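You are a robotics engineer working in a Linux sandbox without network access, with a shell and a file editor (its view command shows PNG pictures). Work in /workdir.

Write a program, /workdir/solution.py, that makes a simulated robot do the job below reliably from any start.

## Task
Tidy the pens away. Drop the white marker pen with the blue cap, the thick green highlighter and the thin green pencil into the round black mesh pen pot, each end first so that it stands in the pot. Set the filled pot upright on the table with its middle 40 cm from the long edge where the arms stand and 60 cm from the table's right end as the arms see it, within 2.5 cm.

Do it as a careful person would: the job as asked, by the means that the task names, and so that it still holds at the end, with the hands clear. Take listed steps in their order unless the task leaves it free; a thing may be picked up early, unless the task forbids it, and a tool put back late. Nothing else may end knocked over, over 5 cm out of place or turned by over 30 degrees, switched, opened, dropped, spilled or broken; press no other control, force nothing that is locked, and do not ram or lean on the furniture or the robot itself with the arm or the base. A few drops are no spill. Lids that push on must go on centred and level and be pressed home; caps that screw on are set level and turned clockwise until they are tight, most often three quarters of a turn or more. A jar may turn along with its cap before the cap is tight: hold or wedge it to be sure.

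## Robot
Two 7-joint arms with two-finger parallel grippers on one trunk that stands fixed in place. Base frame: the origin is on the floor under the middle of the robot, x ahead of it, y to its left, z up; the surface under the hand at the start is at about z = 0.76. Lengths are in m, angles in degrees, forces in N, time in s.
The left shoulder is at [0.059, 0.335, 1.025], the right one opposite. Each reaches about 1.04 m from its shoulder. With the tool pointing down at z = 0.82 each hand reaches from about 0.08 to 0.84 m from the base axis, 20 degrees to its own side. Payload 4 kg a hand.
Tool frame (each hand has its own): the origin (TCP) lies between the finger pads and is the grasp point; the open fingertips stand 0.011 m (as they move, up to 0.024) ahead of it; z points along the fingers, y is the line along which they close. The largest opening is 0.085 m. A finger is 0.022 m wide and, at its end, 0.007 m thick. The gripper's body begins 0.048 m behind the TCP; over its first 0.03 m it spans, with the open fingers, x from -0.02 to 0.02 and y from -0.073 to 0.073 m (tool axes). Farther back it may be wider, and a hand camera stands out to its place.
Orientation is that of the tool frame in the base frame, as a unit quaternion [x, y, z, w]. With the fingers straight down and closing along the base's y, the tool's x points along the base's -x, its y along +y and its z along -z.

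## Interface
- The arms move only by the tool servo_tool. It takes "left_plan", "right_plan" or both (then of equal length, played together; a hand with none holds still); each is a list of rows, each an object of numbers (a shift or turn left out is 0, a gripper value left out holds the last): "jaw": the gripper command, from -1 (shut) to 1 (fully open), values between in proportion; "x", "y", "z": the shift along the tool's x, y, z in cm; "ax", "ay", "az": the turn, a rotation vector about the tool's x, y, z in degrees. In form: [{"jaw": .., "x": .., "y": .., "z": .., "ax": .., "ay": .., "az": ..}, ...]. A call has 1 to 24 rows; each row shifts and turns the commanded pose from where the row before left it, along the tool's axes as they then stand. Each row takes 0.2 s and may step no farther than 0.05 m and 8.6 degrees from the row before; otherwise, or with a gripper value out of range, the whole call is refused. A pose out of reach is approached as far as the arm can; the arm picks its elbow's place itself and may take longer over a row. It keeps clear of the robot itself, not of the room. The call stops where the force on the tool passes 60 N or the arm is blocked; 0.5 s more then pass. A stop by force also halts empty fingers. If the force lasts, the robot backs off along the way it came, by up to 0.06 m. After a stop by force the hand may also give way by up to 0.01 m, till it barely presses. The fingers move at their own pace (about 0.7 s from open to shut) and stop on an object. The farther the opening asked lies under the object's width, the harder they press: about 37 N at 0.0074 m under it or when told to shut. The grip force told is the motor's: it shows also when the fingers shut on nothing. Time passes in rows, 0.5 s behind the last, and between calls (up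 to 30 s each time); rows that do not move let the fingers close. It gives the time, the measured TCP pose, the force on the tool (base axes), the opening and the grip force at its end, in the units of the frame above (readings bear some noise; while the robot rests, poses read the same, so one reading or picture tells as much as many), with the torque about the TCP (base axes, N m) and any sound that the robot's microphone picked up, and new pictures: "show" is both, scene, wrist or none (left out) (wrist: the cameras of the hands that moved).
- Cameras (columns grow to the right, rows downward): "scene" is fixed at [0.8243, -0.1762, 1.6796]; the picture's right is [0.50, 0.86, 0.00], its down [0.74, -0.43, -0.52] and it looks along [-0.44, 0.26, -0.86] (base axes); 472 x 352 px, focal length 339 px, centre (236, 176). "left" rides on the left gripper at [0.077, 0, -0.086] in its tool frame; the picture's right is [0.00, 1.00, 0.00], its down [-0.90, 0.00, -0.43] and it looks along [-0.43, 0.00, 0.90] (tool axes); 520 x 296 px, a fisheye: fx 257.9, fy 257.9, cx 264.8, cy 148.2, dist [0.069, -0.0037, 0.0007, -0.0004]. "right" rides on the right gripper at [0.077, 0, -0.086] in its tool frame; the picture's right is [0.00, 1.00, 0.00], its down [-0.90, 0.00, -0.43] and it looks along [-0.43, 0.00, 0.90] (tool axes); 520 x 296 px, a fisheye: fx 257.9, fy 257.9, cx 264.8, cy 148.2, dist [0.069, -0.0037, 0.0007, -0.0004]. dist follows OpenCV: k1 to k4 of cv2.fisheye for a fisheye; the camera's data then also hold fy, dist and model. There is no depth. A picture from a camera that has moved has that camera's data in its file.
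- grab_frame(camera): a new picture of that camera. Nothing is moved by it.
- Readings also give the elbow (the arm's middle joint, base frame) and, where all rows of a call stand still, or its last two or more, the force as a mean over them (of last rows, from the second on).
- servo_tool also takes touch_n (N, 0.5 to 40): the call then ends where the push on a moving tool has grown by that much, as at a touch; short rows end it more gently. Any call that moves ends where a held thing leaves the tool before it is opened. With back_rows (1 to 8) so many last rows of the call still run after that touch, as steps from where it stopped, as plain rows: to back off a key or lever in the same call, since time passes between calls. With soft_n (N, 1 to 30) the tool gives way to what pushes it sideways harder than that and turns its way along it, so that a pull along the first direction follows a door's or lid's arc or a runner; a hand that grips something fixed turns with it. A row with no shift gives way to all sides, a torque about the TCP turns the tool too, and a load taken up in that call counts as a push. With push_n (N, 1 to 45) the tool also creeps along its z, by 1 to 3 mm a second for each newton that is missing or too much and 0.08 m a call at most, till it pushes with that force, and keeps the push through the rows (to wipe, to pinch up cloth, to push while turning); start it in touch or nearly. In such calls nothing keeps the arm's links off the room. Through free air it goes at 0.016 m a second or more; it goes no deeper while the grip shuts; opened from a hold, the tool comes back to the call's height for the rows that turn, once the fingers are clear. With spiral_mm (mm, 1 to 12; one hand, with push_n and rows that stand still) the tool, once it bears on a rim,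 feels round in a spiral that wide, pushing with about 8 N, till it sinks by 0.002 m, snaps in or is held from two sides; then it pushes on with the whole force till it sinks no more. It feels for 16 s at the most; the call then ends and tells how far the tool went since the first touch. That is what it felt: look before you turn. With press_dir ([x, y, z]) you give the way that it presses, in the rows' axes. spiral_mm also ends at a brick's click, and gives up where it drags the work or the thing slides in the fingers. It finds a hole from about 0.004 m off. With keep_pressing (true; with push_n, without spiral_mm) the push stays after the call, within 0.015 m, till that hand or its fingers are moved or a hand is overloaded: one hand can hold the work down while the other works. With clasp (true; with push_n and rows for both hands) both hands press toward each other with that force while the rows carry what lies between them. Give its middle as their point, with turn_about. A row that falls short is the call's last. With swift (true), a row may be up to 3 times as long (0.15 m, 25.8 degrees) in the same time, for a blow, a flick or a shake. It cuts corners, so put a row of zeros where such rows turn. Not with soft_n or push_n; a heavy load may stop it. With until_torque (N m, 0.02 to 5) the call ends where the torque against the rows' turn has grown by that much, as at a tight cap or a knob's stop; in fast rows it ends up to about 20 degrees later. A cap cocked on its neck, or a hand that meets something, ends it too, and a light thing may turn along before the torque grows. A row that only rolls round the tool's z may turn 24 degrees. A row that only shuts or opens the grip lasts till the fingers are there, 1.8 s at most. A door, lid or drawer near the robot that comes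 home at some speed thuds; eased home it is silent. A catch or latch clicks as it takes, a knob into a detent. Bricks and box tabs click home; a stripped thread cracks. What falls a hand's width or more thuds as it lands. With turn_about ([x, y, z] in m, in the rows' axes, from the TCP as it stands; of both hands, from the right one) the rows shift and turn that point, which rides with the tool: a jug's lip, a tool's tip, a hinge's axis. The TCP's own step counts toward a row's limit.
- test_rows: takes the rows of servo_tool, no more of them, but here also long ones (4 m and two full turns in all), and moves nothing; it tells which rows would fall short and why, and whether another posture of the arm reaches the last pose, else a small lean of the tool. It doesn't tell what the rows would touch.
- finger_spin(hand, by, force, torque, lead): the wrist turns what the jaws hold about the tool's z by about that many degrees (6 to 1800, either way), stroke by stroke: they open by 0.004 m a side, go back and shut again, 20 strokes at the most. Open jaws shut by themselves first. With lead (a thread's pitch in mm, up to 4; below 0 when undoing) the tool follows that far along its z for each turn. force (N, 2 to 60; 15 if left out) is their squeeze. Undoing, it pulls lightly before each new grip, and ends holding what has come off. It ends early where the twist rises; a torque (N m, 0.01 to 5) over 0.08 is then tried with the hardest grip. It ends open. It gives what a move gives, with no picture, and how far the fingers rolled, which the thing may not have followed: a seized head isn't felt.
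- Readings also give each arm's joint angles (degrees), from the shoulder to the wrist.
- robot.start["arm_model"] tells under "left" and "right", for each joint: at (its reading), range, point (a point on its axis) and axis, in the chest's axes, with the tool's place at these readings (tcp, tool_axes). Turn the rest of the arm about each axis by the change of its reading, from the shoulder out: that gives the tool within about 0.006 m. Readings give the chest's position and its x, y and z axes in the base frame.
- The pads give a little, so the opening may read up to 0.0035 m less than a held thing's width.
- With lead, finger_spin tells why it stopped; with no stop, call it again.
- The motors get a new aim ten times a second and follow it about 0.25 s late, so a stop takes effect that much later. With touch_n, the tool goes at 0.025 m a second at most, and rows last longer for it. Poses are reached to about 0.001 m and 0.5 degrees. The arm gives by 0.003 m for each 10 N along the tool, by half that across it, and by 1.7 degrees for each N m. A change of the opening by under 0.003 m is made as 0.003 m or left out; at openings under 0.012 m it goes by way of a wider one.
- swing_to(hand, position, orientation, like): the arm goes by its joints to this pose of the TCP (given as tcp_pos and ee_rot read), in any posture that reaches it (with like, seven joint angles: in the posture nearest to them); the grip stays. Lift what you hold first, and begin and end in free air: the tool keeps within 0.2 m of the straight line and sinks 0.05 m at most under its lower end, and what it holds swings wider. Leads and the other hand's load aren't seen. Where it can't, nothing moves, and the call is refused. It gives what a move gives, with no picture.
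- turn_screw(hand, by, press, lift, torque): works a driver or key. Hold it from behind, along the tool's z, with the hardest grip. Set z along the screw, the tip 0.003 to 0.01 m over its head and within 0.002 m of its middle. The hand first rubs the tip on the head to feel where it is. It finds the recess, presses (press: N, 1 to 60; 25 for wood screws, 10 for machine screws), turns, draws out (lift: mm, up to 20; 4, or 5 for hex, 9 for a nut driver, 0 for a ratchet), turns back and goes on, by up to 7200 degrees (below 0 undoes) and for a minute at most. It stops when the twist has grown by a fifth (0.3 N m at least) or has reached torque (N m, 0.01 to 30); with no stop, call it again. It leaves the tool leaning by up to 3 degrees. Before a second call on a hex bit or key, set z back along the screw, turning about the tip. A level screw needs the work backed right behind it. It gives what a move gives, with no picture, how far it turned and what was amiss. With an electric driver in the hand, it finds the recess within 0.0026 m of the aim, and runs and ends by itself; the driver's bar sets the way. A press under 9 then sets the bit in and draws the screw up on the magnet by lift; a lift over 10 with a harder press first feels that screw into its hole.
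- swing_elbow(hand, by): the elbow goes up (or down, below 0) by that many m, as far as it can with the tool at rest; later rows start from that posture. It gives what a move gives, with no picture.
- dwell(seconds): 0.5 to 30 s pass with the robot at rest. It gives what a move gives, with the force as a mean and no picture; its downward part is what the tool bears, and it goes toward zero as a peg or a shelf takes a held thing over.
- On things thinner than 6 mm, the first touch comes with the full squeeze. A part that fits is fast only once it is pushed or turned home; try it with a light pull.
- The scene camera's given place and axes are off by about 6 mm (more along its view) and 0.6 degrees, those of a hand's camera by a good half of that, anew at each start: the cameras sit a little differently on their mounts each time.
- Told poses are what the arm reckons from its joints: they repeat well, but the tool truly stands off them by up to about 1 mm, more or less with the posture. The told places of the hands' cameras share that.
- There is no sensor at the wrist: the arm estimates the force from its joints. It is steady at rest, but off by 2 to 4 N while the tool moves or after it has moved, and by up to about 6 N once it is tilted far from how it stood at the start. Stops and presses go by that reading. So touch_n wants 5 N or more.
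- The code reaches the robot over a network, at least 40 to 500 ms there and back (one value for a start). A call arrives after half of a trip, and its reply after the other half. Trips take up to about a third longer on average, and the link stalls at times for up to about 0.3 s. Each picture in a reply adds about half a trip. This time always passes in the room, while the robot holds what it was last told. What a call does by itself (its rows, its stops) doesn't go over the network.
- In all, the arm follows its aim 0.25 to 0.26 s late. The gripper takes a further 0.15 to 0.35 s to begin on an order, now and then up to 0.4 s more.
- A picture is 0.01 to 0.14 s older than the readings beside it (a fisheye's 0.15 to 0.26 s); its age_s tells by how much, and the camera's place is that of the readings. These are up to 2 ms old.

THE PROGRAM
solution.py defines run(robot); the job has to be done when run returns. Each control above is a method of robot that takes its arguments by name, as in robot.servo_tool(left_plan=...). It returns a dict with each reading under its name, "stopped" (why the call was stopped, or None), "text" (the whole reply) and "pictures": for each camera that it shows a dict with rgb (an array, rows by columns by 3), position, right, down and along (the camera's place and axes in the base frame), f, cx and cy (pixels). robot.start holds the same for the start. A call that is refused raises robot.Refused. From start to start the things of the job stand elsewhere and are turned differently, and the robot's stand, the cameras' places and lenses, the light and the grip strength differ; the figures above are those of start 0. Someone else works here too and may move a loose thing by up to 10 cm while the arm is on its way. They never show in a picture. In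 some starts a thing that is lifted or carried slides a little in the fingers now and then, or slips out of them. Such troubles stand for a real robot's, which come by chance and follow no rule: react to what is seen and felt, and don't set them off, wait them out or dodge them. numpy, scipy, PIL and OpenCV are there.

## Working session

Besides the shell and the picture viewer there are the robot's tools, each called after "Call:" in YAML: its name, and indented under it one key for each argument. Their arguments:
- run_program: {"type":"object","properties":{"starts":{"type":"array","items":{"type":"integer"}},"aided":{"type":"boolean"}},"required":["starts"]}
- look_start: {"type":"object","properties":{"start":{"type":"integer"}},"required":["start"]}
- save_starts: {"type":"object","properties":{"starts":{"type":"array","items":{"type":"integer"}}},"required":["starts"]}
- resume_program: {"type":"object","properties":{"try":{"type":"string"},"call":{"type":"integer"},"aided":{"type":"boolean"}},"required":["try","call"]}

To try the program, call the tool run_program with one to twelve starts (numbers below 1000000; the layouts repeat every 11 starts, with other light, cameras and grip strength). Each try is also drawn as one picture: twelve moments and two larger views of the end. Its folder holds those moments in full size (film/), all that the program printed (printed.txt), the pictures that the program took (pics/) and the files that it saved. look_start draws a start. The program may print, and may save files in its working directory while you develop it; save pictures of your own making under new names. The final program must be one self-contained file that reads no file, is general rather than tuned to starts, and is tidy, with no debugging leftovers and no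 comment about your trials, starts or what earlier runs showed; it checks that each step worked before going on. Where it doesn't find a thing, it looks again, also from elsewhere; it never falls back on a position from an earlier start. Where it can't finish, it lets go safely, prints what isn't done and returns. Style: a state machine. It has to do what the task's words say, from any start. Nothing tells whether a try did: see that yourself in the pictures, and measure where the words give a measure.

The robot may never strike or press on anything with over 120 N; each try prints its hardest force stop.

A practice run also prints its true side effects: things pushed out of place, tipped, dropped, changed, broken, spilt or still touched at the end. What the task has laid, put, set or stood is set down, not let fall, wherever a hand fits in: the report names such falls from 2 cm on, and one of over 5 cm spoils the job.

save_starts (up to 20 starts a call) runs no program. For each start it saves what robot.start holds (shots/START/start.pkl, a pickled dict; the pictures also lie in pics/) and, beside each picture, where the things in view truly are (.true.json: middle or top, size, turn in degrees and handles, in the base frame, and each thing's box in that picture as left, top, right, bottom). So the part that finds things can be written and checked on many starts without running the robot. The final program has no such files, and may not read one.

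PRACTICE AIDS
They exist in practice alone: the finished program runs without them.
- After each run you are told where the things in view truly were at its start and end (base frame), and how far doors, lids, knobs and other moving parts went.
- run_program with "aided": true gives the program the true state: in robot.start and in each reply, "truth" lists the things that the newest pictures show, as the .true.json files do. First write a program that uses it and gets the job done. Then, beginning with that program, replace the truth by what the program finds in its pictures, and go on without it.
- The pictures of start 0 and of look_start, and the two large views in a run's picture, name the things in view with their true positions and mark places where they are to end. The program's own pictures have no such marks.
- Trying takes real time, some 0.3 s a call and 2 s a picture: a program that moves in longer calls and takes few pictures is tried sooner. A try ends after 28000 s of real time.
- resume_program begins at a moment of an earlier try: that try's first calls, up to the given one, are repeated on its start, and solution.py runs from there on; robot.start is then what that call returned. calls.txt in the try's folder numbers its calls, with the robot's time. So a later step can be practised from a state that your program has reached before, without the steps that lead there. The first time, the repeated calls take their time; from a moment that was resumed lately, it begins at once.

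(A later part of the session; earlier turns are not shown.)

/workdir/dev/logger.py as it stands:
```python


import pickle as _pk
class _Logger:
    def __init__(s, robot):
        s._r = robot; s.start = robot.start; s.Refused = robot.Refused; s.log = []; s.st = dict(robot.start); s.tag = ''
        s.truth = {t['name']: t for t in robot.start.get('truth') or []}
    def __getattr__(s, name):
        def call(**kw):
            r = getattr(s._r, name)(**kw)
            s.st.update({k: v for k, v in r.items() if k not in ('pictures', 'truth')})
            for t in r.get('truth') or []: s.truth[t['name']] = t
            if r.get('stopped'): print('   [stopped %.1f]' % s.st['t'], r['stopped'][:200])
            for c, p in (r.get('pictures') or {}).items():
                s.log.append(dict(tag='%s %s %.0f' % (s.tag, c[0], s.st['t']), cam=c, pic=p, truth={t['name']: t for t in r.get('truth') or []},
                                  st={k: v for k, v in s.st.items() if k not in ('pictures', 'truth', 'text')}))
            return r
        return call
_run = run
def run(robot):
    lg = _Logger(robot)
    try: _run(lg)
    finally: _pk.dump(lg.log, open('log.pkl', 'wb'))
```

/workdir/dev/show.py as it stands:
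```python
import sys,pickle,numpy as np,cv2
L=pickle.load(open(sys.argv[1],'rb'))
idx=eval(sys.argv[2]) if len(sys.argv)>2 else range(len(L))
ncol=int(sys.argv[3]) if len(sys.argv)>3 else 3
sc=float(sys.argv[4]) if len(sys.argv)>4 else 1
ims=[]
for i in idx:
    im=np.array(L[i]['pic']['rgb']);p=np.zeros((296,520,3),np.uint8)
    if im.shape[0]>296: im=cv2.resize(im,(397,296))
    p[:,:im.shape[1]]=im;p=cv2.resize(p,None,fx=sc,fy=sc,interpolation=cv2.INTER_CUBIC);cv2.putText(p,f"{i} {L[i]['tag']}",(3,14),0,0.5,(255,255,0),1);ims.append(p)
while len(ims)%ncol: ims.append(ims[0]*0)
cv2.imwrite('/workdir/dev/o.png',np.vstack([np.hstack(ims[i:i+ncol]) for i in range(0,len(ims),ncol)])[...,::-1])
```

Call:
run_program:
  starts: [3,14]
  aided: true

```text
start 3: the program ran to its end; ended at 50 s after 20 calls; force stops 0; side effects: none; picture: runs/005_start3/film.png
truly, at the start (base frame, m): marker pen middle [0.297, -0.133, 0.769], turned 145.0 degrees; pen pot middle [0.426, -0.301, 0.809], turned 111.0 degrees; highlighter middle [0.661, -0.131, 0.768], turned 31.0 degrees; pencil middle [0.305, 0.289, 0.764], turned 91.0 degrees; craft table top [0.645, 0.2, 0.76], turned -90.0 degrees; embosser lever middle [0.568, -0.59, 0.875], turned to -0.0 degrees (shut 0.0, open 33.0); heat tool switch middle [0.655, -0.386, 0.815], turned to -12.0 degrees (shut -12.0, open 12.0); craft heat tool middle [0.596, -0.385, 0.785], turned -90.0 degrees; ink roller middle [0.567, -0.27, 0.767], turned -90.0 degrees; rubber roller middle [0.635, -0.27, 0.776], turned to 1.8 degrees (shut 0.0, open 360.0); embosser die middle [0.61, -0.59, 0.783], slid to -0.0 (shut 0.0, open 0.008); seal embosser middle [0.587, -0.59, 0.803], turned -90.0 degrees; eraser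 middle [0.32, -0.31, 0.766], turned -90.0 degrees
truly, at the end (base frame, m): marker pen middle [0.297, -0.133, 0.769], turned 145.0 degrees; pen pot middle [0.426, -0.301, 0.809], turned 111.0 degrees; highlighter middle [0.661, -0.131, 0.768], turned 31.0 degrees; pencil middle [0.305, 0.289, 0.764], turned 91.0 degrees; craft table top [0.645, 0.2, 0.76], turned -90.0 degrees; embosser lever middle [0.568, -0.59, 0.875], turned to -0.0 degrees (shut 0.0, open 33.0); eraser middle [0.32, -0.31, 0.766], turned -90.0 degrees; blank white card middle [0.575, 0.525, 0.761], its own corners [[0.502, 0.575, 0.76], [0.508, 0.467, 0.76], [0.648, 0.475, 0.76], [0.642, 0.583, 0.76]], 100% lying open; craft heat tool middle [0.596, -0.385, 0.785], turned -90.0 degrees; embosser die middle [0.61, -0.59, 0.783], slid to -0.0 (shut 0.0, open 0.008); seal embosser middle [0.587, -0.59, 0.803], turned -90.0 degrees; heat tool switch middle [0.655, -0.386, 0.815], turned to -12.0 degrees (shut -12.0, open 12.0); cream card middle [0.57, 0.665, 0.761], its own corners [[0.502, 0.721, 0.76], [0.498, 0.613, 0.76], [0.638, 0.609, 0.76], [0.642, 0.717, 0.76]], 100% lying open; ink roller middle [0.567, -0.27, 0.767], turned -90.0 degrees; blue ink pad middle [0.595, 0.308, 0.768], turned -59.0 degrees
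truly, parts that move: embosser lever turns from 0 (shut) to 33 (open) degrees: -0 at the start, -0 to -0 on the way, -0 at the end; heat tool switch turns from -12 (shut) to 12 (open) degrees: -12 at the start, -12 to -12 on the way, -12 at the end; rubber roller turns from 0 (shut) to 360 (open) degrees: 1.8 at the start, 1.8 to 1.8 on the way, 1.8 at the end; embosser die slides from 0 (shut) to 8 (open) mm: -0 at the start, -0 to -0 on the way, -0 at the end
home right [-21.4, 7.9, 4.4, 88.1, -0.9, 84.0, 90.8] 12.5
home left [-21.4, 7.9, 4.4, 88.2, -0.7, 84.0, 91.0] 15.8
right [ 0.38 -0.65  1.06] slack [ 23. -18.] [-54.3, 28.1, -5.4, 68.5, -6.1, 93.6, 139.8] [-47.  28.   7.  69. -11.  94. 144.] 17.8
right [ 0.5  -0.25  1.05] slack [  24. -232.] [-20.5, 21.4, -19.0, 86.5, -19.3, 75.3, 97.8] [-20.  21. -19.  87. -20.  75.  98.] 21.1
right [ 0.58 -0.13  1.01] slack [  43. -134.] [25.7, 22.0, 2.8, 88.9, 4.6, 49.4, -15.7] [ 26.  22.   3.  89.   5.  49. -16.] 24.9
right [ 0.41 -0.13  1.02] slack [ 38. -36.] [0.3, 23.9, -34.8, 86.5, 4.5, 79.1, 120.5] [  1.  24. -34.  87.   4.  79. 121.] 30.2
home right [-26.1, 8.1, -1.3, 88.0, 0.2, 84.0, 89.7] 32.9
left [0.45 0.39 1.05] slack [ 32. -49.] [-30.9, 19.1, -5.8, 88.4, -21.1, 84.3, 119.2] [-28.  19.  -1.  88. -22.  85. 121.] 35.1
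left [0.52 0.13 1.05] slack [ 34. -80.] [-1.8, 23.6, -14.6, 82.6, -20.3, 70.6, 84.8] [ -1.  23. -14.  83. -21.  71.  85.] 37.4
left [0.58 0.11 1.01] slack [  48. -134.] [33.6, 23.1, 10.9, 87.6, 1.0, 49.9, -14.6] [ 34.  23.  12.  88.   1.  50. -14.] 41.2
left [0.41 0.17 1.02] slack [ 38. -27.] [2.7, 19.7, -22.3, 89.8, -0.8, 78.6, 131.0] [  2.  20. -23.  90.  -0.  79. 130.] 46.5
home left [-21.4, 7.9, 4.4, 88.1, -0.7, 84.1, 90.8] 49.5

start 14: the program ran to its end; ended at 44 s after 20 calls; force stops 0; side effects: none; picture: runs/005_start14/film.png
truly, at the start (base frame, m): marker pen middle [0.297, -0.133, 0.769], turned 145.0 degrees; pen pot middle [0.426, -0.301, 0.809], turned 111.0 degrees; highlighter middle [0.661, -0.131, 0.768], turned 31.0 degrees; pencil middle [0.305, 0.289, 0.764], turned 91.0 degrees; craft table top [0.645, 0.2, 0.76], turned -90.0 degrees; eraser middle [0.32, -0.31, 0.766], turned -90.0 degrees; embosser lever middle [0.567, -0.59, 0.875], turned to -0.0 degrees (shut 0.0, open 33.0); ink roller middle [0.567, -0.27, 0.767], turned -90.0 degrees; craft heat tool middle [0.596, -0.385, 0.785], turned -90.0 degrees; heat tool switch middle [0.655, -0.386, 0.815], turned to -12.0 degrees (shut -12.0, open 12.0); rubber roller middle [0.635, -0.27, 0.776], turned to 1.8 degrees (shut 0.0, open 360.0); blending tool for blue ink middle [0.603, 0.094, 0.773], turned -84.0 degrees; embosser die middle [0.61, -0.59, 0.783], slid to -0.0 (shut 0.0, open 0.008)
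truly, at the end (base frame, m): marker pen middle [0.297, -0.133, 0.769], turned 145.0 degrees; pen pot middle [0.426, -0.301, 0.809], turned 111.0 degrees; highlighter middle [0.661, -0.131, 0.768], turned 31.0 degrees; pencil middle [0.305, 0.289, 0.764], turned 91.0 degrees; craft table top [0.645, 0.2, 0.76], turned -90.0 degrees; embosser lever middle [0.567, -0.59, 0.875], turned to -0.0 degrees (shut 0.0, open 33.0); eraser middle [0.32, -0.31, 0.766], turned -90.0 degrees; blank white card middle [0.575, 0.525, 0.761], its own corners [[0.503, 0.575, 0.76], [0.508, 0.467, 0.76], [0.648, 0.475, 0.76], [0.642, 0.582, 0.76]], 100% lying open; craft heat tool middle [0.596, -0.385, 0.785], turned -90.0 degrees; embosser die middle [0.61, -0.59, 0.783], slid to -0.0 (shut 0.0, open 0.008); heat tool switch middle [0.655, -0.386, 0.815], turned to -12.0 degrees (shut -12.0, open 12.0); seal embosser middle [0.587, -0.59, 0.803], turned -90.0 degrees; cream card middle [0.57, 0.665, 0.761], its own corners [[0.502, 0.721, 0.76], [0.498, 0.613, 0.76], [0.638, 0.608, 0.76], [0.642, 0.716, 0.76]], 100% lying open; ink roller middle [0.567, -0.27, 0.767], turned -90.0 degrees; blue ink pad middle [0.595, 0.308, 0.768], turned -59.0 degrees
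truly, parts that move: embosser lever turns from 0 (shut) to 33 (open) degrees: -0 at the start, -0 to -0 on the way, -0 at the end; heat tool switch turns from -12 (shut) to 12 (open) degrees: -12 at the start, -12 to -12 on the way, -12 at the end; rubber roller turns from 0 (shut) to 360 (open) degrees: 1.8 at the start, 1.8 to 1.8 on the way, 1.8 at the end; embosser die slides from 0 (shut) to 8 (open) mm: -0 at the start, -0 to -0 on the way, -0 at the end
home right [-20.9, 7.7, 4.8, 88.4, -0.6, 83.7, 90.9] 7.0
home left [-22.4, 8.0, 3.1, 87.9, -0.4, 84.3, 90.5] 11.0
right [ 0.38 -0.65  1.06] slack [ 23. -18.] [-54.3, 28.0, -5.0, 69.0, -6.4, 93.4, 139.3] [-47.  28.   8.  69. -12.  94. 144.] 12.9
right [ 0.5  -0.25  1.05] slack [ 24. -63.] [-20.6, 21.2, -19.0, 86.7, -19.5, 75.6, 98.2] [-20.  21. -18.  87. -20.  75.  98.] 16.1
right [ 0.58 -0.13  1.01] slack [  43. -134.] [25.8, 21.9, 2.8, 89.0, 4.7, 49.3, -16.0] [ 26.  22.   3.  89.   5.  49. -16.] 19.8
right [ 0.41 -0.13  1.02] slack [ 38. -36.] [0.3, 23.8, -34.8, 86.6, 4.6, 79.2, 120.7] [  1.  24. -34.  87.   4.  79. 121.] 25.1
home right [-26.2, 8.1, -1.4, 87.8, 0.2, 84.2, 89.6] 27.5
left [0.45 0.39 1.05] slack [ 32. -49.] [-30.9, 19.1, -5.5, 88.5, -21.4, 84.4, 120.0] [-29.  19.  -3.  89. -22.  85. 121.] 29.7
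left [0.52 0.13 1.05] slack [  34. -227.] [-1.6, 23.6, -14.3, 82.6, -20.5, 70.5, 85.0] [ -1.  23. -13.  83. -21.  71.  85.] 31.9
left [0.58 0.11 1.01] slack [  48. -134.] [33.7, 22.8, 11.1, 87.9, 0.8, 49.4, -14.6] [ 34.  23.  12.  88.   0.  50. -14.] 35.6
left [0.41 0.17 1.02] slack [ 38. -27.] [3.7, 19.7, -21.5, 89.6, -0.8, 78.9, 130.7] [  3.  20. -23.  90.  -0.  79. 130.] 40.9
home left [-24.0, 8.0, 1.5, 88.0, -0.5, 84.1, 90.5] 43.8
```

```bash
cd /workdir; python3 dev/show.py runs/005_start14/log.pkl "range(8)" 4 0.75; sed -i 's/; print(hand,np.round(goal.*$//; s/^    print(.home.*$//' dev/e2.py; cd dev; cat p1_kin.py e2.py logger.py > ../solution.py
```

```text
(no output)
```

View /workdir/dev/o.png

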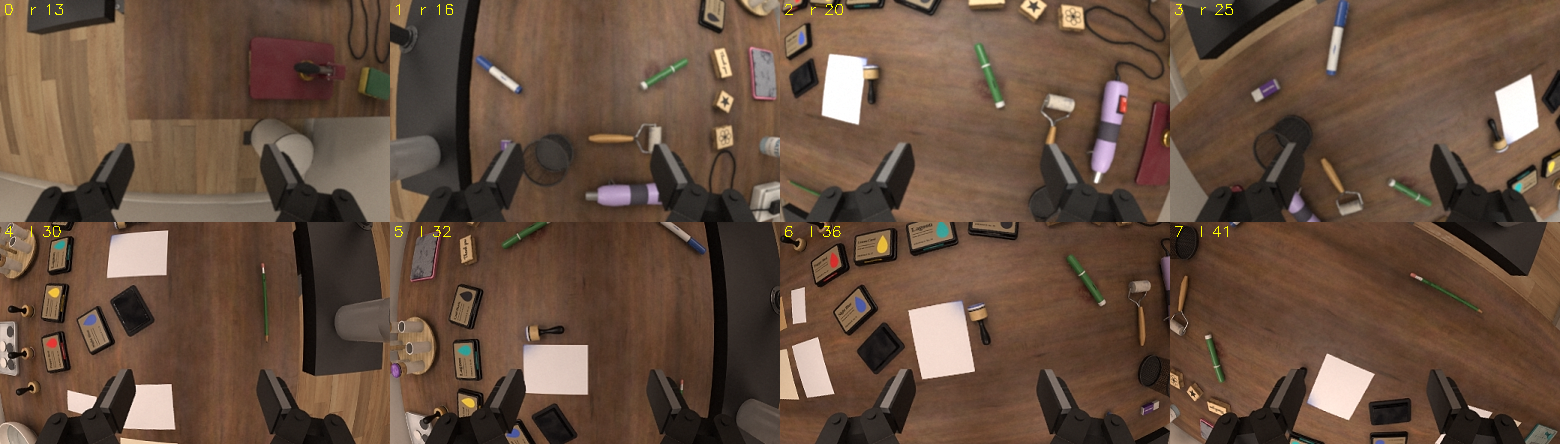

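Call:
run_program:
  starts: [0,1,2,4,5,6,7,8,9,10]
  aided: true

```text
start 0: the program ran to its end; ended at 45 s after 20 calls; force stops 0; side effects: none; picture: runs/006_start0/film.png
truly, at the start (base frame, m): marker pen middle [0.321, 0.157, 0.769], turned 9.0 degrees; pen pot middle [0.344, 0.057, 0.809], turned 129.0 degrees; highlighter middle [0.632, -0.117, 0.768], turned 167.0 degrees; pencil middle [0.475, 0.121, 0.764], turned 105.0 degrees; craft table top [0.645, 0.25, 0.76], turned -90.0 degrees; white card with a blue corner middle [0.589, 0.226, 0.761], its own corners [[0.52, 0.281, 0.76], [0.519, 0.173, 0.76], [0.659, 0.172, 0.76], [0.659, 0.28, 0.76]], 100% lying open; blue ink pad middle [0.595, 0.358, 0.768], turned -59.0 degrees; blending tool for blue ink middle [0.603, 0.144, 0.773], turned -84.0 degrees; blue foam pad middle [0.642, 0.149, 0.779], turned -84.0 degrees; blue ink pad lid middle [0.684, 0.401, 0.767], turned -64.0 degrees; eraser middle [0.32, -0.26, 0.766], turned -90.0 degrees; teal ink pad lid middle [0.8, 0.21, 0.772], turned -87.0 degrees; teal ink pad middle [0.8, 0.21, 0.768], turned -87.0 degrees
truly, at the end (base frame, m): marker pen middle [0.321, 0.157, 0.769], turned 9.0 degrees; pen pot middle [0.344, 0.057, 0.809], turned 129.0 degrees; highlighter middle [0.632, -0.117, 0.768], turned 167.0 degrees; pencil middle [0.475, 0.121, 0.764], turned 105.0 degrees; craft table top [0.645, 0.25, 0.76], turned -90.0 degrees; embosser lever middle [0.567, -0.54, 0.875], turned to -0.0 degrees (shut 0.0, open 33.0); embosser die middle [0.61, -0.54, 0.783], slid to -0.0 (shut 0.0, open 0.008); seal embosser middle [0.587, -0.54, 0.803], turned -90.0 degrees; blank white card middle [0.575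, 0.575, 0.761], its own corners [[0.503, 0.625, 0.76], [0.508, 0.517, 0.76], [0.648, 0.525, 0.76], [0.642, 0.632, 0.76]], 100% lying open; blue ink pad middle [0.595, 0.358, 0.768], turned -59.0 degrees; craft heat tool middle [0.596, -0.335, 0.785], turned -90.0 degrees; eraser middle [0.32, -0.26, 0.766], turned -90.0 degrees; heat tool switch middle [0.655, -0.336, 0.815], turned to -12.0 degrees (shut -12.0, open 12.0); cream card middle [0.57, 0.715, 0.761], its own corners [[0.502, 0.771, 0.76], [0.498, 0.663, 0.76], [0.638, 0.658, 0.76], [0.642, 0.766, 0.76]], 100% lying open; blue ink pad lid middle [0.684, 0.401, 0.767], turned -64.0 degrees
truly, parts that move: embosser lever turns from 0 (shut) to 33 (open) degrees: -0 at the start, -0 to -0 on the way, -0 at the end; embosser die slides from 0 (shut) to 8 (open) mm: -0 at the start, -0 to -0 on the way, -0 at the end; heat tool switch turns from -12 (shut) to 12 (open) degrees: -12 at the start, -12 to -12 on the way, -12 at the end; rubber roller turns from 0 (shut) to 360 (open) degrees: 1.8 at the start, 1.8 to 1.8 on the way, 1.8 at the end

start 1: the program ran to its end; ended at 44 s after 20 calls; force stops 0; side effects: none; picture: runs/006_start1/film.png
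truly, at the start (base frame, m): marker pen middle [0.314, -0.04, 0.769], turned -78.0 degrees; pen pot middle [0.418, -0.165, 0.809], turned -27.0 degrees; highlighter middle [0.434, -0.05, 0.768], turned 43.0 degrees; pencil middle [0.472, 0.311, 0.764], turned -87.0 degrees; craft table top [0.645, 0.2, 0.76], turned -90.0 degrees; ink roller middle [0.567, -0.27, 0.767], turned -90.0 degrees; eraser middle [0.32, -0.31, 0.766], turned -90.0 degrees; rubber roller middle [0.635, -0.27, 0.776], turned to 1.8 degrees (shut 0.0, open 360.0); craft heat tool middle [0.596, -0.385, 0.785], turned -90.0 degrees; heat tool switch middle [0.655, -0.386, 0.815], turned to -12.0 degrees (shut -12.0, open 12.0)
truly, at the end (base frame, m): marker pen middle [0.314, -0.04, 0.769], turned -78.0 degrees; pen pot middle [0.418, -0.165, 0.809], turned -27.0 degrees; highlighter middle [0.434, -0.05, 0.768], turned 43.0 degrees; pencil middle [0.472, 0.311, 0.764], turned -87.0 degrees; craft table top [0.645, 0.2, 0.76], turned -90.0 degrees; embosser lever middle [0.567, -0.59, 0.875], turned to -0.0 degrees (shut 0.0, open 33.0); eraser middle [0.32, -0.31, 0.766], turned -90.0 degrees; blank white card middle [0.575, 0.525, 0.761], its own corners [[0.503, 0.575, 0.76], [0.508, 0.467, 0.76], [0.648, 0.475, 0.76], [0.642, 0.582, 0.76]], 100% lying open; craft heat tool middle [0.596, -0.385, 0.785], turned -90.0 degrees; embosser die middle [0.61, -0.59, 0.783], slid to -0.0 (shut 0.0, open 0.008); seal embosser middle [0.587, -0.59, 0.803], turned -90.0 degrees; heat tool switch middle [0.655, -0.386, 0.815], turned to -12.0 degrees (shut -12.0, open 12.0); cream card middle [0.57, 0.665, 0.761], its own corners [[0.502, 0.721, 0.76], [0.498, 0.613, 0.76], [0.638, 0.608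, 0.76], [0.642, 0.716, 0.76]], 100% lying open; blue ink pad middle [0.595, 0.308, 0.768], turned -59.0 degrees; ink roller middle [0.567, -0.27, 0.767], turned -90.0 degrees
truly, parts that move: rubber roller turns from 0 (shut) to 360 (open) degrees: 1.8 at the start, 1.8 to 1.8 on the way, 1.8 at the end; heat tool switch turns from -12 (shut) to 12 (open) degrees: -12 at the start, -12 to -12 on the way, -12 at the end; embosser lever turns from 0 (shut) to 33 (open) degrees: -0 at the start, -0 to -0 on the way, -0 at the end; embosser die slides from 0 (shut) to 8 (open) mm: -0 at the start, -0 to -0 on the way, -0 at the end

start 2: the program ran to its end; ended at 48 s after 20 calls; force stops 0; side effects: none; picture: runs/006_start2/film.png
truly, at the start (base frame, m): marker pen middle [0.359, -0.177, 0.769], turned 32.0 degrees; pen pot middle [0.638, -0.094, 0.809], turned -106.0 degrees; highlighter middle [0.747, -0.069, 0.768], turned 81.0 degrees; pencil middle [0.346, 0.226, 0.764], turned 96.0 degrees; craft table top [0.695, 0.15, 0.76], turned -90.0 degrees; white card with a blue corner middle [0.639, 0.127, 0.761], its own corners [[0.57, 0.181, 0.76], [0.569, 0.073, 0.76], [0.709, 0.072, 0.76], [0.709, 0.18, 0.76]], 100% lying open; eraser middle [0.37, -0.36, 0.766], turned -90.0 degrees; blending tool for blue ink middle [0.653, 0.044, 0.773], turned -84.0 degrees; blue foam pad middle [0.692, 0.049, 0.779], turned -84.0 degrees; blue ink pad middle [0.645, 0.258, 0.768], turned -59.0 degrees; ink roller middle [0.617, -0.32, 0.767], turned -90.0 degrees; rubber roller middle [0.685, -0.32, 0.776], turned to 1.8 degrees (shut 0.0, open 360.0)
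truly, at the end (base frame, m): marker pen middle [0.359, -0.177, 0.769], turned 32.0 degrees; pen pot middle [0.638, -0.094, 0.809], turned -106.0 degrees; highlighter middle [0.747, -0.069, 0.768], turned 81.0 degrees; pencil middle [0.346, 0.226, 0.764], turned 96.0 degrees; craft table top [0.695, 0.15, 0.76], turned -90.0 degrees; embosser lever middle [0.618, -0.64, 0.875], turned to -0.0 degrees (shut 0.0, open 33.0); eraser middle [0.37, -0.36, 0.766], turned -90.0 degrees; blank white card middle [0.625, 0.475, 0.761], its own corners [[0.552, 0.525, 0.76], [0.558, 0.417, 0.76], [0.698, 0.425, 0.76], [0.692, 0.533, 0.76]], 100% lying open; craft heat tool middle [0.646, -0.435, 0.785], turned -90.0 degrees; heat tool switch middle [0.705, -0.436, 0.815], turned to -12.0 degrees (shut -12.0, open 12.0); ink roller middle [0.617, -0.32, 0.767], turned -90.0 degrees; embosser die middle [0.66, -0.64, 0.783], slid to -0.0 (shut 0.0, open 0.008); seal embosser middle [0.637, -0.64, 0.803], turned -90.0 degrees
truly, parts that move: rubber roller turns from 0 (shut) to 360 (open) degrees: 1.8 at the start, 1.8 to 1.8 on the way, 1.8 at the end; embosser lever turns from 0 (shut) to 33 (open) degrees: -0 at the start, -0 to -0 on the way, -0 at the end; heat tool switch turns from -12 (shut) to 12 (open) degrees: -12 at the start, -12 to -12 on the way, -12 at the end; embosser die slides from 0 (shut) to 8 (open) mm: -0 at the start, -0 to -0 on the way, -0 at the end

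start 4: the program ran to its end; ended at 40 s after 20 calls; force stops 0; side effects: none; picture: runs/006_start4/film.png
truly, at the start (base frame, m): marker pen middle [0.257, -0.098, 0.769], turned 104.0 degrees; pen pot middle [0.526, -0.166, 0.809], turned -26.0 degrees; highlighter middle [0.477, 0.216, 0.768], turned 88.0 degrees; pencil middle [0.294, 0.198, 0.764], turned 1.0 degrees; craft table top [0.645, 0.2, 0.76], turned -90.0 degrees; white card with a blue corner middle [0.589, 0.176, 0.761], its own corners [[0.52, 0.231, 0.76], [0.519, 0.123, 0.76], [0.659, 0.122, 0.76], [0.659, 0.23, 0.76]], 100% lying open; blending tool for blue ink middle [0.603, 0.094, 0.773], turned -84.0 degrees; eraser middle [0.32, -0.31, 0.766], turned -90.0 degrees; blue foam pad middle [0.642, 0.099, 0.779], turned -84.0 degrees; ink roller middle [0.567, -0.27, 0.767], turned -90.0 degrees; blue ink pad middle [0.595, 0.308, 0.768], turned -59.0 degrees; rubber roller middle [0.635, -0.27, 0.776], turned to 1.8 degrees (shut 0.0, open 360.0); craft heat tool middle [0.596, -0.385, 0.785], turned -90.0 degrees; heat tool switch middle [0.655, -0.386, 0.815], turned to -12.0 degrees (shut -12.0, open 12.0); blue ink pad lid middle [0.684, 0.351, 0.767], turned -64.0 degrees
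truly, at the end (base frame, m): marker pen middle [0.257, -0.098, 0.769], turned 104.0 degrees; pen pot middle [0.526, -0.166, 0.809], turned -26.0 degrees; highlighter middle [0.477, 0.216, 0.768], turned 88.0 degrees; pencil middle [0.294, 0.198, 0.764], turned 1.0 degrees; craft table top [0.645, 0.2, 0.76], turned -90.0 degrees; embosser lever middle [0.567, -0.59, 0.875], turned to -0.0 degrees (shut 0.0, open 33.0); blank white card middle [0.575, 0.525, 0.761], its own corners [[0.503, 0.575, 0.76], [0.508, 0.467, 0.76], [0.648, 0.475, 0.76], [0.642, 0.582, 0.76]], 100% lying open; eraser middle [0.32, -0.31, 0.766], turned -90.0 degrees; craft heat tool middle [0.596, -0.385, 0.785], turned -90.0 degrees; embosser die middle [0.61, -0.59, 0.783], slid to -0.0 (shut 0.0, open 0.008); seal embosser middle [0.587, -0.59, 0.803], turned -90.0 degrees; heat tool switch middle [0.655, -0.386, 0.815], turned to -12.0 degrees (shut -12.0, open 12.0); cream card middle [0.57, 0.665, 0.761], its own corners [[0.502, 0.721, 0.76], [0.498, 0.613, 0.76], [0.638, 0.608, 0.76], [0.642, 0.716, 0.76]], 100% lying open; blue ink pad middle [0.595, 0.308, 0.768], turned -59.0 degrees; ink roller middle [0.567, -0.27, 0.767], turned -90.0 degrees
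truly, parts that move: rubber roller turns from 0 (shut) to 360 (open) degrees: 1.8 at the start, 1.8 to 1.8 on the way, 1.8 at the end; heat tool switch turns from -12 (shut) to 12 (open) degrees: -12 at the start, -12 to -12 on the way, -12 at the end; embosser lever turns from 0 (shut) to 33 (open) degrees: -0 at the start, -0 to -0 on the way, -0 at the end; embosser die slides from 0 (shut) to 8 (open) mm: -0 at the start, -0 to -0 on the way, -0 at the end

start 5: the program ran to its end; ended at 46 s after 20 calls; force stops 0; side effects: none; picture: runs/006_start5/film.png
truly, at the start (base frame, m): marker pen middle [0.517, 0.051, 0.769], turned -175.0 degrees; pen pot middle [0.7, -0.042, 0.809], turned -179.0 degrees; highlighter middle [0.734, -0.217, 0.768], turned -46.0 degrees; pencil middle [0.369, 0.186, 0.764], turned 28.0 degrees; craft table top [0.695, 0.15, 0.76], turned -90.0 degrees; eraser middle [0.37, -0.36, 0.766], turned -90.0 degrees; white card with a blue corner middle [0.639, 0.126, 0.761], its own corners [[0.57, 0.181, 0.76], [0.569, 0.073, 0.76], [0.709, 0.072, 0.76], [0.709, 0.18, 0.76]], 100% lying open; ink roller middle [0.617, -0.32, 0.767], turned -90.0 degrees; blue ink pad middle [0.645, 0.258, 0.768], turned -59.0 degrees; blending tool for blue ink middle [0.653, 0.044, 0.773], turned -84.0 degrees; blue foam pad middle [0.692, 0.049, 0.779], turned -84.0 degrees
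truly, at the end (base frame, m): marker pen middle [0.517, 0.051, 0.769], turned -175.0 degrees; pen pot middle [0.7, -0.042, 0.809], turned -179.0 degrees; highlighter middle [0.734, -0.217, 0.768], turned -46.0 degrees; pencil middle [0.369, 0.186, 0.764], turned 28.0 degrees; craft table top [0.695, 0.15, 0.76], turned -90.0 degrees; embosser lever middle [0.617, -0.64, 0.875], turned to -0.0 degrees (shut 0.0, open 33.0); eraser middle [0.37, -0.36, 0.766], turned -90.0 degrees; blank white card middle [0.625, 0.475, 0.761], its own corners [[0.553, 0.525, 0.76], [0.558, 0.417, 0.76], [0.698, 0.425, 0.76], [0.692, 0.532, 0.76]], 100% lying open; craft heat tool middle [0.646, -0.435, 0.785], turned -90.0 degrees; heat tool switch middle [0.705, -0.436, 0.815], turned to -12.0 degrees (shut -12.0, open 12.0); ink roller middle [0.617, -0.32, 0.767], turned -90.0 degrees; cream card middle [0.62, 0.615, 0.761], its own corners [[0.552, 0.671, 0.76], [0.548, 0.563, 0.76], [0.688, 0.558, 0.76], [0.692, 0.666, 0.76]], 100% lying open; embosser die middle [0.66, -0.64, 0.783], slid to -0.0 (shut 0.0, open 0.008); seal embosser middle [0.637, -0.64, 0.803], turned -90.0 degrees
truly, parts that move: embosser lever turns from 0 (shut) to 33 (open) degrees: -0 at the start, -0 to -0 on the way, -0 at the end; heat tool switch turns from -12 (shut) to 12 (open) degrees: -12 at the start, -12 to -12 on the way, -12 at the end; embosser die slides from 0 (shut) to 8 (open) mm: -0 at the start, -0 to -0 on the way, -0 at the end; rubber roller turns from 0 (shut) to 360 (open) degrees: 1.8 at the start, 1.8 to 1.8 on the way, 1.8 at the end

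start 6: the program ran to its end; ended at 40 s after 20 calls; force stops 0; side effects: none; picture: runs/006_start6/film.png
truly, at the start (base frame, m): marker pen middle [0.372, 0.109, 0.769], turned 92.0 degrees; pen pot middle [0.512, -0.168, 0.809], turned -82.0 degrees; highlighter middle [0.66, 0.018, 0.768], turned 161.0 degrees; pencil middle [0.459, 0.329, 0.764], turned 34.0 degrees; craft table top [0.695, 0.2, 0.76], turned -90.0 degrees; eraser middle [0.37, -0.31, 0.766], turned -90.0 degrees; ink roller middle [0.617, -0.27, 0.767], turned -90.0 degrees; rubber roller middle [0.685, -0.27, 0.776], turned to 1.8 degrees (shut 0.0, open 360.0); craft heat tool middle [0.646, -0.385, 0.785], turned -90.0 degrees; heat tool switch middle [0.705, -0.386, 0.815], turned to -12.0 degrees (shut -12.0, open 12.0); white card with a blue corner middle [0.639, 0.176, 0.761], its own corners [[0.57, 0.231, 0.76], [0.569, 0.123, 0.76], [0.709, 0.122, 0.76], [0.709, 0.23, 0.76]], 100% lying open; blending tool for blue ink middle [0.653, 0.094, 0.773], turned -84.0 degrees
truly, at the end (base frame, m): marker pen middle [0.372, 0.109, 0.769], turned 92.0 degrees; pen pot middle [0.512, -0.168, 0.809], turned -82.0 degrees; highlighter middle [0.66, 0.018, 0.768], turned 161.0 degrees; pencil middle [0.459, 0.329, 0.764], turned 34.0 degrees; craft table top [0.695, 0.2, 0.76], turned -90.0 degrees; embosser lever middle [0.617, -0.59, 0.875], turned to -0.0 degrees (shut 0.0, open 33.0); eraser middle [0.37, -0.31, 0.766], turned -90.0 degrees; blank white card middle [0.625, 0.525, 0.761], its own corners [[0.553, 0.575, 0.76], [0.558, 0.467, 0.76], [0.698, 0.475, 0.76], [0.692, 0.582, 0.76]], 100% lying open; craft heat tool middle [0.646, -0.385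, 0.785], turned -90.0 degrees; embosser die middle [0.66, -0.59, 0.783], slid to -0.0 (shut 0.0, open 0.008); seal embosser middle [0.637, -0.59, 0.803], turned -90.0 degrees; heat tool switch middle [0.705, -0.386, 0.815], turned to -12.0 degrees (shut -12.0, open 12.0); cream card middle [0.62, 0.665, 0.761], its own corners [[0.552, 0.721, 0.76], [0.548, 0.613, 0.76], [0.688, 0.608, 0.76], [0.692, 0.716, 0.76]], 100% lying open; ink roller middle [0.617, -0.27, 0.767], turned -90.0 degrees
truly, parts that move: rubber roller turns from 0 (shut) to 360 (open) degrees: 1.8 at the start, 1.8 to 1.8 on the way, 1.8 at the end; heat tool switch turns from -12 (shut) to 12 (open) degrees: -12 at the start, -12 to -12 on the way, -12 at the end; embosser lever turns from 0 (shut) to 33 (open) degrees: -0 at the start, -0 to -0 on the way, -0 at the end; embosser die slides from 0 (shut) to 8 (open) mm: -0 at the start, -0 to -0 on the way, -0 at the end

start 7: the program ran to its end; ended at 41 s after 20 calls; force stops 0; side effects: none; picture: runs/006_start7/film.png
truly, at the start (base frame, m): marker pen middle [0.306, -0.1, 0.769], turned -68.0 degrees; pen pot middle [0.439, -0.052, 0.809], turned -19.0 degrees; highlighter middle [0.566, -0.084, 0.768], turned -41.0 degrees; pencil middle [0.288, 0.126, 0.764], turned 165.0 degrees; craft table top [0.645, 0.15, 0.76], turned -90.0 degrees; white card with a blue corner middle [0.589, 0.127, 0.761], its own corners [[0.52, 0.181, 0.76], [0.519, 0.073, 0.76], [0.659, 0.072, 0.76], [0.659, 0.18, 0.76]], 100% lying open; blue ink pad middle [0.595, 0.258, 0.768], turned -59.0 degrees; blending tool for blue ink middle [0.603, 0.044, 0.773], turned -84.0 degrees; blue foam pad middle [0.642,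 0.049, 0.779], turned -84.0 degrees; eraser middle [0.32, -0.36, 0.766], turned -90.0 degrees; ink roller middle [0.567, -0.32, 0.767], turned -90.0 degrees; rubber roller middle [0.635, -0.32, 0.776], turned to 1.8 degrees (shut 0.0, open 360.0); blue ink pad lid middle [0.684, 0.301, 0.767], turned -64.0 degrees
truly, at the end (base frame, m): marker pen middle [0.306, -0.1, 0.769], turned -68.0 degrees; pen pot middle [0.439, -0.052, 0.809], turned -19.0 degrees; highlighter middle [0.566, -0.084, 0.768], turned -41.0 degrees; pencil middle [0.288, 0.126, 0.764], turned 165.0 degrees; craft table top [0.645, 0.15, 0.76], turned -90.0 degrees; embosser lever middle [0.568, -0.64, 0.875], turned to -0.0 degrees (shut 0.0, open 33.0); eraser middle [0.32, -0.36, 0.766], turned -90.0 degrees; blank white card middle [0.575, 0.475, 0.761], its own corners [[0.502, 0.525, 0.76], [0.508, 0.417, 0.76], [0.648, 0.425, 0.76], [0.642, 0.533, 0.76]], 100% lying open; craft heat tool middle [0.596, -0.435, 0.785], turned -90.0 degrees; heat tool switch middle [0.655, -0.436, 0.815], turned to -12.0 degrees (shut -12.0, open 12.0); cream card middle [0.57, 0.615, 0.761], its own corners [[0.502, 0.671, 0.76], [0.498, 0.563, 0.76], [0.638, 0.559, 0.76], [0.642, 0.667, 0.76]], 100% lying open; ink roller middle [0.567, -0.32, 0.767], turned -90.0 degrees; embosser die middle [0.61, -0.64, 0.783], slid to -0.0 (shut 0.0, open 0.008); seal embosser middle [0.587, -0.64, 0.803], turned -90.0 degrees; rubber roller middle [0.635, -0.32, 0.776], turned to 1.8 degrees (shut 0.0, open 360.0); blue ink pad middle [0.595, 0.258, 0.768], turned -59.0 degrees
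truly, parts that move: rubber roller turns from 0 (shut) to 360 (open) degrees: 1.8 at the start, 1.8 to 1.8 on the way, 1.8 at the end; embosser lever turns from 0 (shut) to 33 (open) degrees: -0 at the start, -0 to -0 on the way, -0 at the end; heat tool switch turns from -12 (shut) to 12 (open) degrees: -12 at the start, -12 to -12 on the way, -12 at the end; embosser die slides from 0 (shut) to 8 (open) mm: -0 at the start, -0 to -0 on the way, -0 at the end

start 8: the program ran to its end; ended at 42 s after 20 calls; force stops 0; side effects: none; picture: runs/006_start8/film.png
truly, at the start (base frame, m): marker pen middle [0.316, 0.074, 0.769], turned 82.0 degrees; pen pot middle [0.464, -0.145, 0.809], turned -169.0 degrees; highlighter middle [0.55, 0.067, 0.768], turned -97.0 degrees; pencil middle [0.528, -0.043, 0.764], turned 5.0 degrees; craft table top [0.695, 0.15, 0.76], turned -90.0 degrees; eraser middle [0.37, -0.36, 0.766], turned -90.0 degrees; ink roller middle [0.617, -0.32, 0.767], turned -90.0 degrees; craft heat tool middle [0.646, -0.435, 0.785], turned -90.0 degrees; rubber roller middle [0.684, -0.32, 0.776], turned to 1.8 degrees (shut 0.0, open 360.0); heat tool switch middle [0.705, -0.436, 0.815], turned to -12.0 degrees (shut -12.0, open 12.0); white card with a blue corner middle [0.639, 0.126, 0.761], its own corners [[0.57, 0.181, 0.76], [0.569, 0.073, 0.76], [0.709, 0.072, 0.76], [0.709, 0.18, 0.76]], 100% lying open; embosser lever middle [0.617, -0.64, 0.875], turned to -0.0 degrees (shut 0.0, open 33.0); blending tool for blue ink middle [0.653, 0.044, 0.773], turned -84.0 degrees; blue ink pad middle [0.645, 0.258, 0.768], turned -59.0 degrees; blue foam pad middle [0.692, 0.049, 0.779], turned -84.0 degrees
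truly, at the end (base frame, m): marker pen middle [0.316, 0.074, 0.769], turned 82.0 degrees; pen pot middle [0.464, -0.145, 0.809], turned -169.0 degrees; highlighter middle [0.55, 0.067, 0.768], turned -97.0 degrees; pencil middle [0.528, -0.043, 0.764], turned 5.0 degrees; craft table top [0.695, 0.15, 0.76], turned -90.0 degrees; embosser lever middle [0.617, -0.64, 0.875], turned to -0.0 degrees (shut 0.0, open 33.0); eraser middle [0.37, -0.36, 0.766], turned -90.0 degrees; blank white card middle [0.625, 0.475, 0.761], its own corners [[0.553, 0.525, 0.76], [0.558, 0.417, 0.76], [0.698, 0.425, 0.76], [0.692, 0.532, 0.76]], 100% lying open; craft heat tool middle [0.646, -0.435, 0.785], turned -90.0 degrees; heat tool switch middle [0.705, -0.436, 0.815], turned to -12.0 degrees (shut -12.0, open 12.0); ink roller middle [0.617, -0.32, 0.767], turned -90.0 degrees; cream card middle [0.62, 0.615, 0.761], its own corners [[0.552, 0.671, 0.76], [0.548, 0.563, 0.76], [0.688, 0.558, 0.76], [0.692, 0.666, 0.76]], 100% lying open; embosser die middle [0.66, -0.64, 0.783], slid to -0.0 (shut 0.0, open 0.008); seal embosser middle [0.637, -0.64, 0.803], turned -90.0 degrees
truly, parts that move: rubber roller turns from 0 (shut) to 360 (open) degrees: 1.8 at the start, 1.8 to 1.8 on the way, 1.8 at the end; heat tool switch turns from -12 (shut) to 12 (open) degrees: -12 at the start, -12 to -12 on the way, -12 at the end; embosser lever turns from 0 (shut) to 33 (open) degrees: -0 at the start, -0 to -0 on the way, -0 at the end; embosser die slides from 0 (shut) to 8 (open) mm: -0 at the start, -0 to -0 on the way, -0 at the end

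start 9: the program ran to its end; ended at 51 s after 20 calls; force stops 0; side effects: none; picture: runs/006_start9/film.png
truly, at the start (base frame, m): marker pen middle [0.581, 0.07, 0.769], turned 169.0 degrees; pen pot middle [0.38, -0.043, 0.809], turned -106.0 degrees; highlighter middle [0.657, -0.061, 0.768], turned -112.0 degrees; pencil middle [0.417, 0.238, 0.764], turned 32.0 degrees; craft table top [0.695, 0.25, 0.76], turned -90.0 degrees; eraser middle [0.37, -0.26, 0.766], turned -90.0 degrees; ink roller middle [0.617, -0.22, 0.767], turned -90.0 degrees; white card with a blue corner middle [0.639, 0.227, 0.761], its own corners [[0.57, 0.281, 0.76], [0.569, 0.173, 0.76], [0.709, 0.172, 0.76], [0.709, 0.28, 0.76]], 100% lying open; blending tool for blue ink middle [0.653, 0.144, 0.773], turned -84.0 degrees
truly, at the end (base frame, m): marker pen middle [0.581, 0.07, 0.769], turned 169.0 degrees; pen pot middle [0.38, -0.043, 0.809], turned -106.0 degrees; highlighter middle [0.657, -0.061, 0.768], turned -112.0 degrees; pencil middle [0.417, 0.238, 0.764], turned 32.0 degrees; craft table top [0.695, 0.25, 0.76], turned -90.0 degrees; embosser lever middle [0.618, -0.54, 0.875], turned to -0.0 degrees (shut 0.0, open 33.0); eraser middle [0.37, -0.26, 0.766], turned -90.0 degrees; embosser die middle [0.66, -0.54, 0.783], slid to -0.0 (shut 0.0, open 0.008); seal embosser middle [0.637, -0.54, 0.803], turned -90.0 degrees; blank white card middle [0.625, 0.575, 0.761], its own corners [[0.552, 0.625, 0.76], [0.558, 0.517, 0.76], [0.698, 0.525, 0.76], [0.692, 0.633, 0.76]], 100% lying open; blue ink pad middle [0.645, 0.358, 0.768], turned -59.0 degrees; craft heat tool middle [0.646, -0.335, 0.785], turned -90.0 degrees; heat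 tool switch middle [0.705, -0.336, 0.815], turned to -12.0 degrees (shut -12.0, open 12.0)
truly, parts that move: embosser lever turns from 0 (shut) to 33 (open) degrees: -0 at the start, -0 to -0 on the way, -0 at the end; embosser die slides from 0 (shut) to 8 (open) mm: -0 at the start, -0 to -0 on the way, -0 at the end; heat tool switch turns from -12 (shut) to 12 (open) degrees: -12 at the start, -12 to -12 on the way, -12 at the end; rubber roller turns from 0 (shut) to 360 (open) degrees: 1.8 at the start, 1.8 to 1.8 on the way, 1.8 at the end

start 10: the program ran to its end; ended at 40 s after 20 calls; force stops 0; side effects: none; picture: runs/006_start10/film.png
truly, at the start (base frame, m): marker pen middle [0.292, 0.218, 0.769], turned -110.0 degrees; pen pot middle [0.378, -0.084, 0.809], turned -174.0 degrees; highlighter middle [0.407, -0.216, 0.768], turned 102.0 degrees; pencil middle [0.551, 0.008, 0.764], turned 169.0 degrees; craft table top [0.645, 0.2, 0.76], turned -90.0 degrees; ink roller middle [0.567, -0.27, 0.767], turned -90.0 degrees; rubber roller middle [0.635, -0.27, 0.776], turned to 1.8 degrees (shut 0.0, open 360.0); heat tool switch middle [0.655, -0.386, 0.815], turned to -12.0 degrees (shut -12.0, open 12.0); craft heat tool middle [0.596, -0.385, 0.785], turned -90.0 degrees; white card with a blue corner middle [0.589, 0.176, 0.761], its own corners [[0.52, 0.231, 0.76], [0.519, 0.123, 0.76], [0.659, 0.122, 0.76], [0.659, 0.23, 0.76]], 100% lying open; blending tool for blue ink middle [0.603, 0.094, 0.773], turned -84.0 degrees; eraser middle [0.32, -0.31, 0.766], turned -90.0 degrees; blue foam pad middle [0.642, 0.099, 0.779], turned -84.0 degrees; blue ink pad middle [0.595, 0.308, 0.768], turned -59.0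 degrees; embosser lever middle [0.567, -0.59, 0.875], turned to -0.0 degrees (shut 0.0, open 33.0); flower stamp middle [0.805, -0.27, 0.772], turned -80.0 degrees
truly, at the end (base frame, m): marker pen middle [0.292, 0.218, 0.769], turned -110.0 degrees; pen pot middle [0.378, -0.084, 0.809], turned -174.0 degrees; highlighter middle [0.407, -0.216, 0.768], turned 102.0 degrees; pencil middle [0.551, 0.008, 0.764], turned 169.0 degrees; craft table top [0.645, 0.2, 0.76], turned -90.0 degrees; embosser lever middle [0.567, -0.59, 0.875], turned to -0.0 degrees (shut 0.0, open 33.0); eraser middle [0.32, -0.31, 0.766], turned -90.0 degrees; blank white card middle [0.575, 0.525, 0.761], its own corners [[0.503, 0.575, 0.76], [0.508, 0.467, 0.76], [0.648, 0.475, 0.76], [0.642, 0.582, 0.76]], 100% lying open; craft heat tool middle [0.596, -0.385, 0.785], turned -90.0 degrees; embosser die middle [0.61, -0.59, 0.783], slid to -0.0 (shut 0.0, open 0.008); seal embosser middle [0.587, -0.59, 0.803], turned -90.0 degrees; heat tool switch middle [0.655, -0.386, 0.815], turned to -12.0 degrees (shut -12.0, open 12.0); cream card middle [0.57, 0.665, 0.761], its own corners [[0.502, 0.721, 0.76], [0.498, 0.613, 0.76], [0.638, 0.608, 0.76], [0.642, 0.716, 0.76]], 100% lying open; ink roller middle [0.567, -0.27, 0.767], turned -90.0 degrees; blue ink pad middle [0.595, 0.308, 0.768], turned -59.0 degrees
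truly, parts that move: rubber roller turns from 0 (shut) to 360 (open) degrees: 1.8 at the start, 1.8 to 1.8 on the way, 1.8 at the end; heat tool switch turns from -12 (shut) to 12 (open) degrees: -12 at the start, -12 to -12 on the way, -12 at the end; embosser lever turns from 0 (shut) to 33 (open) degrees: -0 at the start, -0 to -0 on the way, -0 at the end; embosser die slides from 0 (shut) to 8 (open) mm: -0 at the start, -0 to -0 on the way, -0 at the end
```

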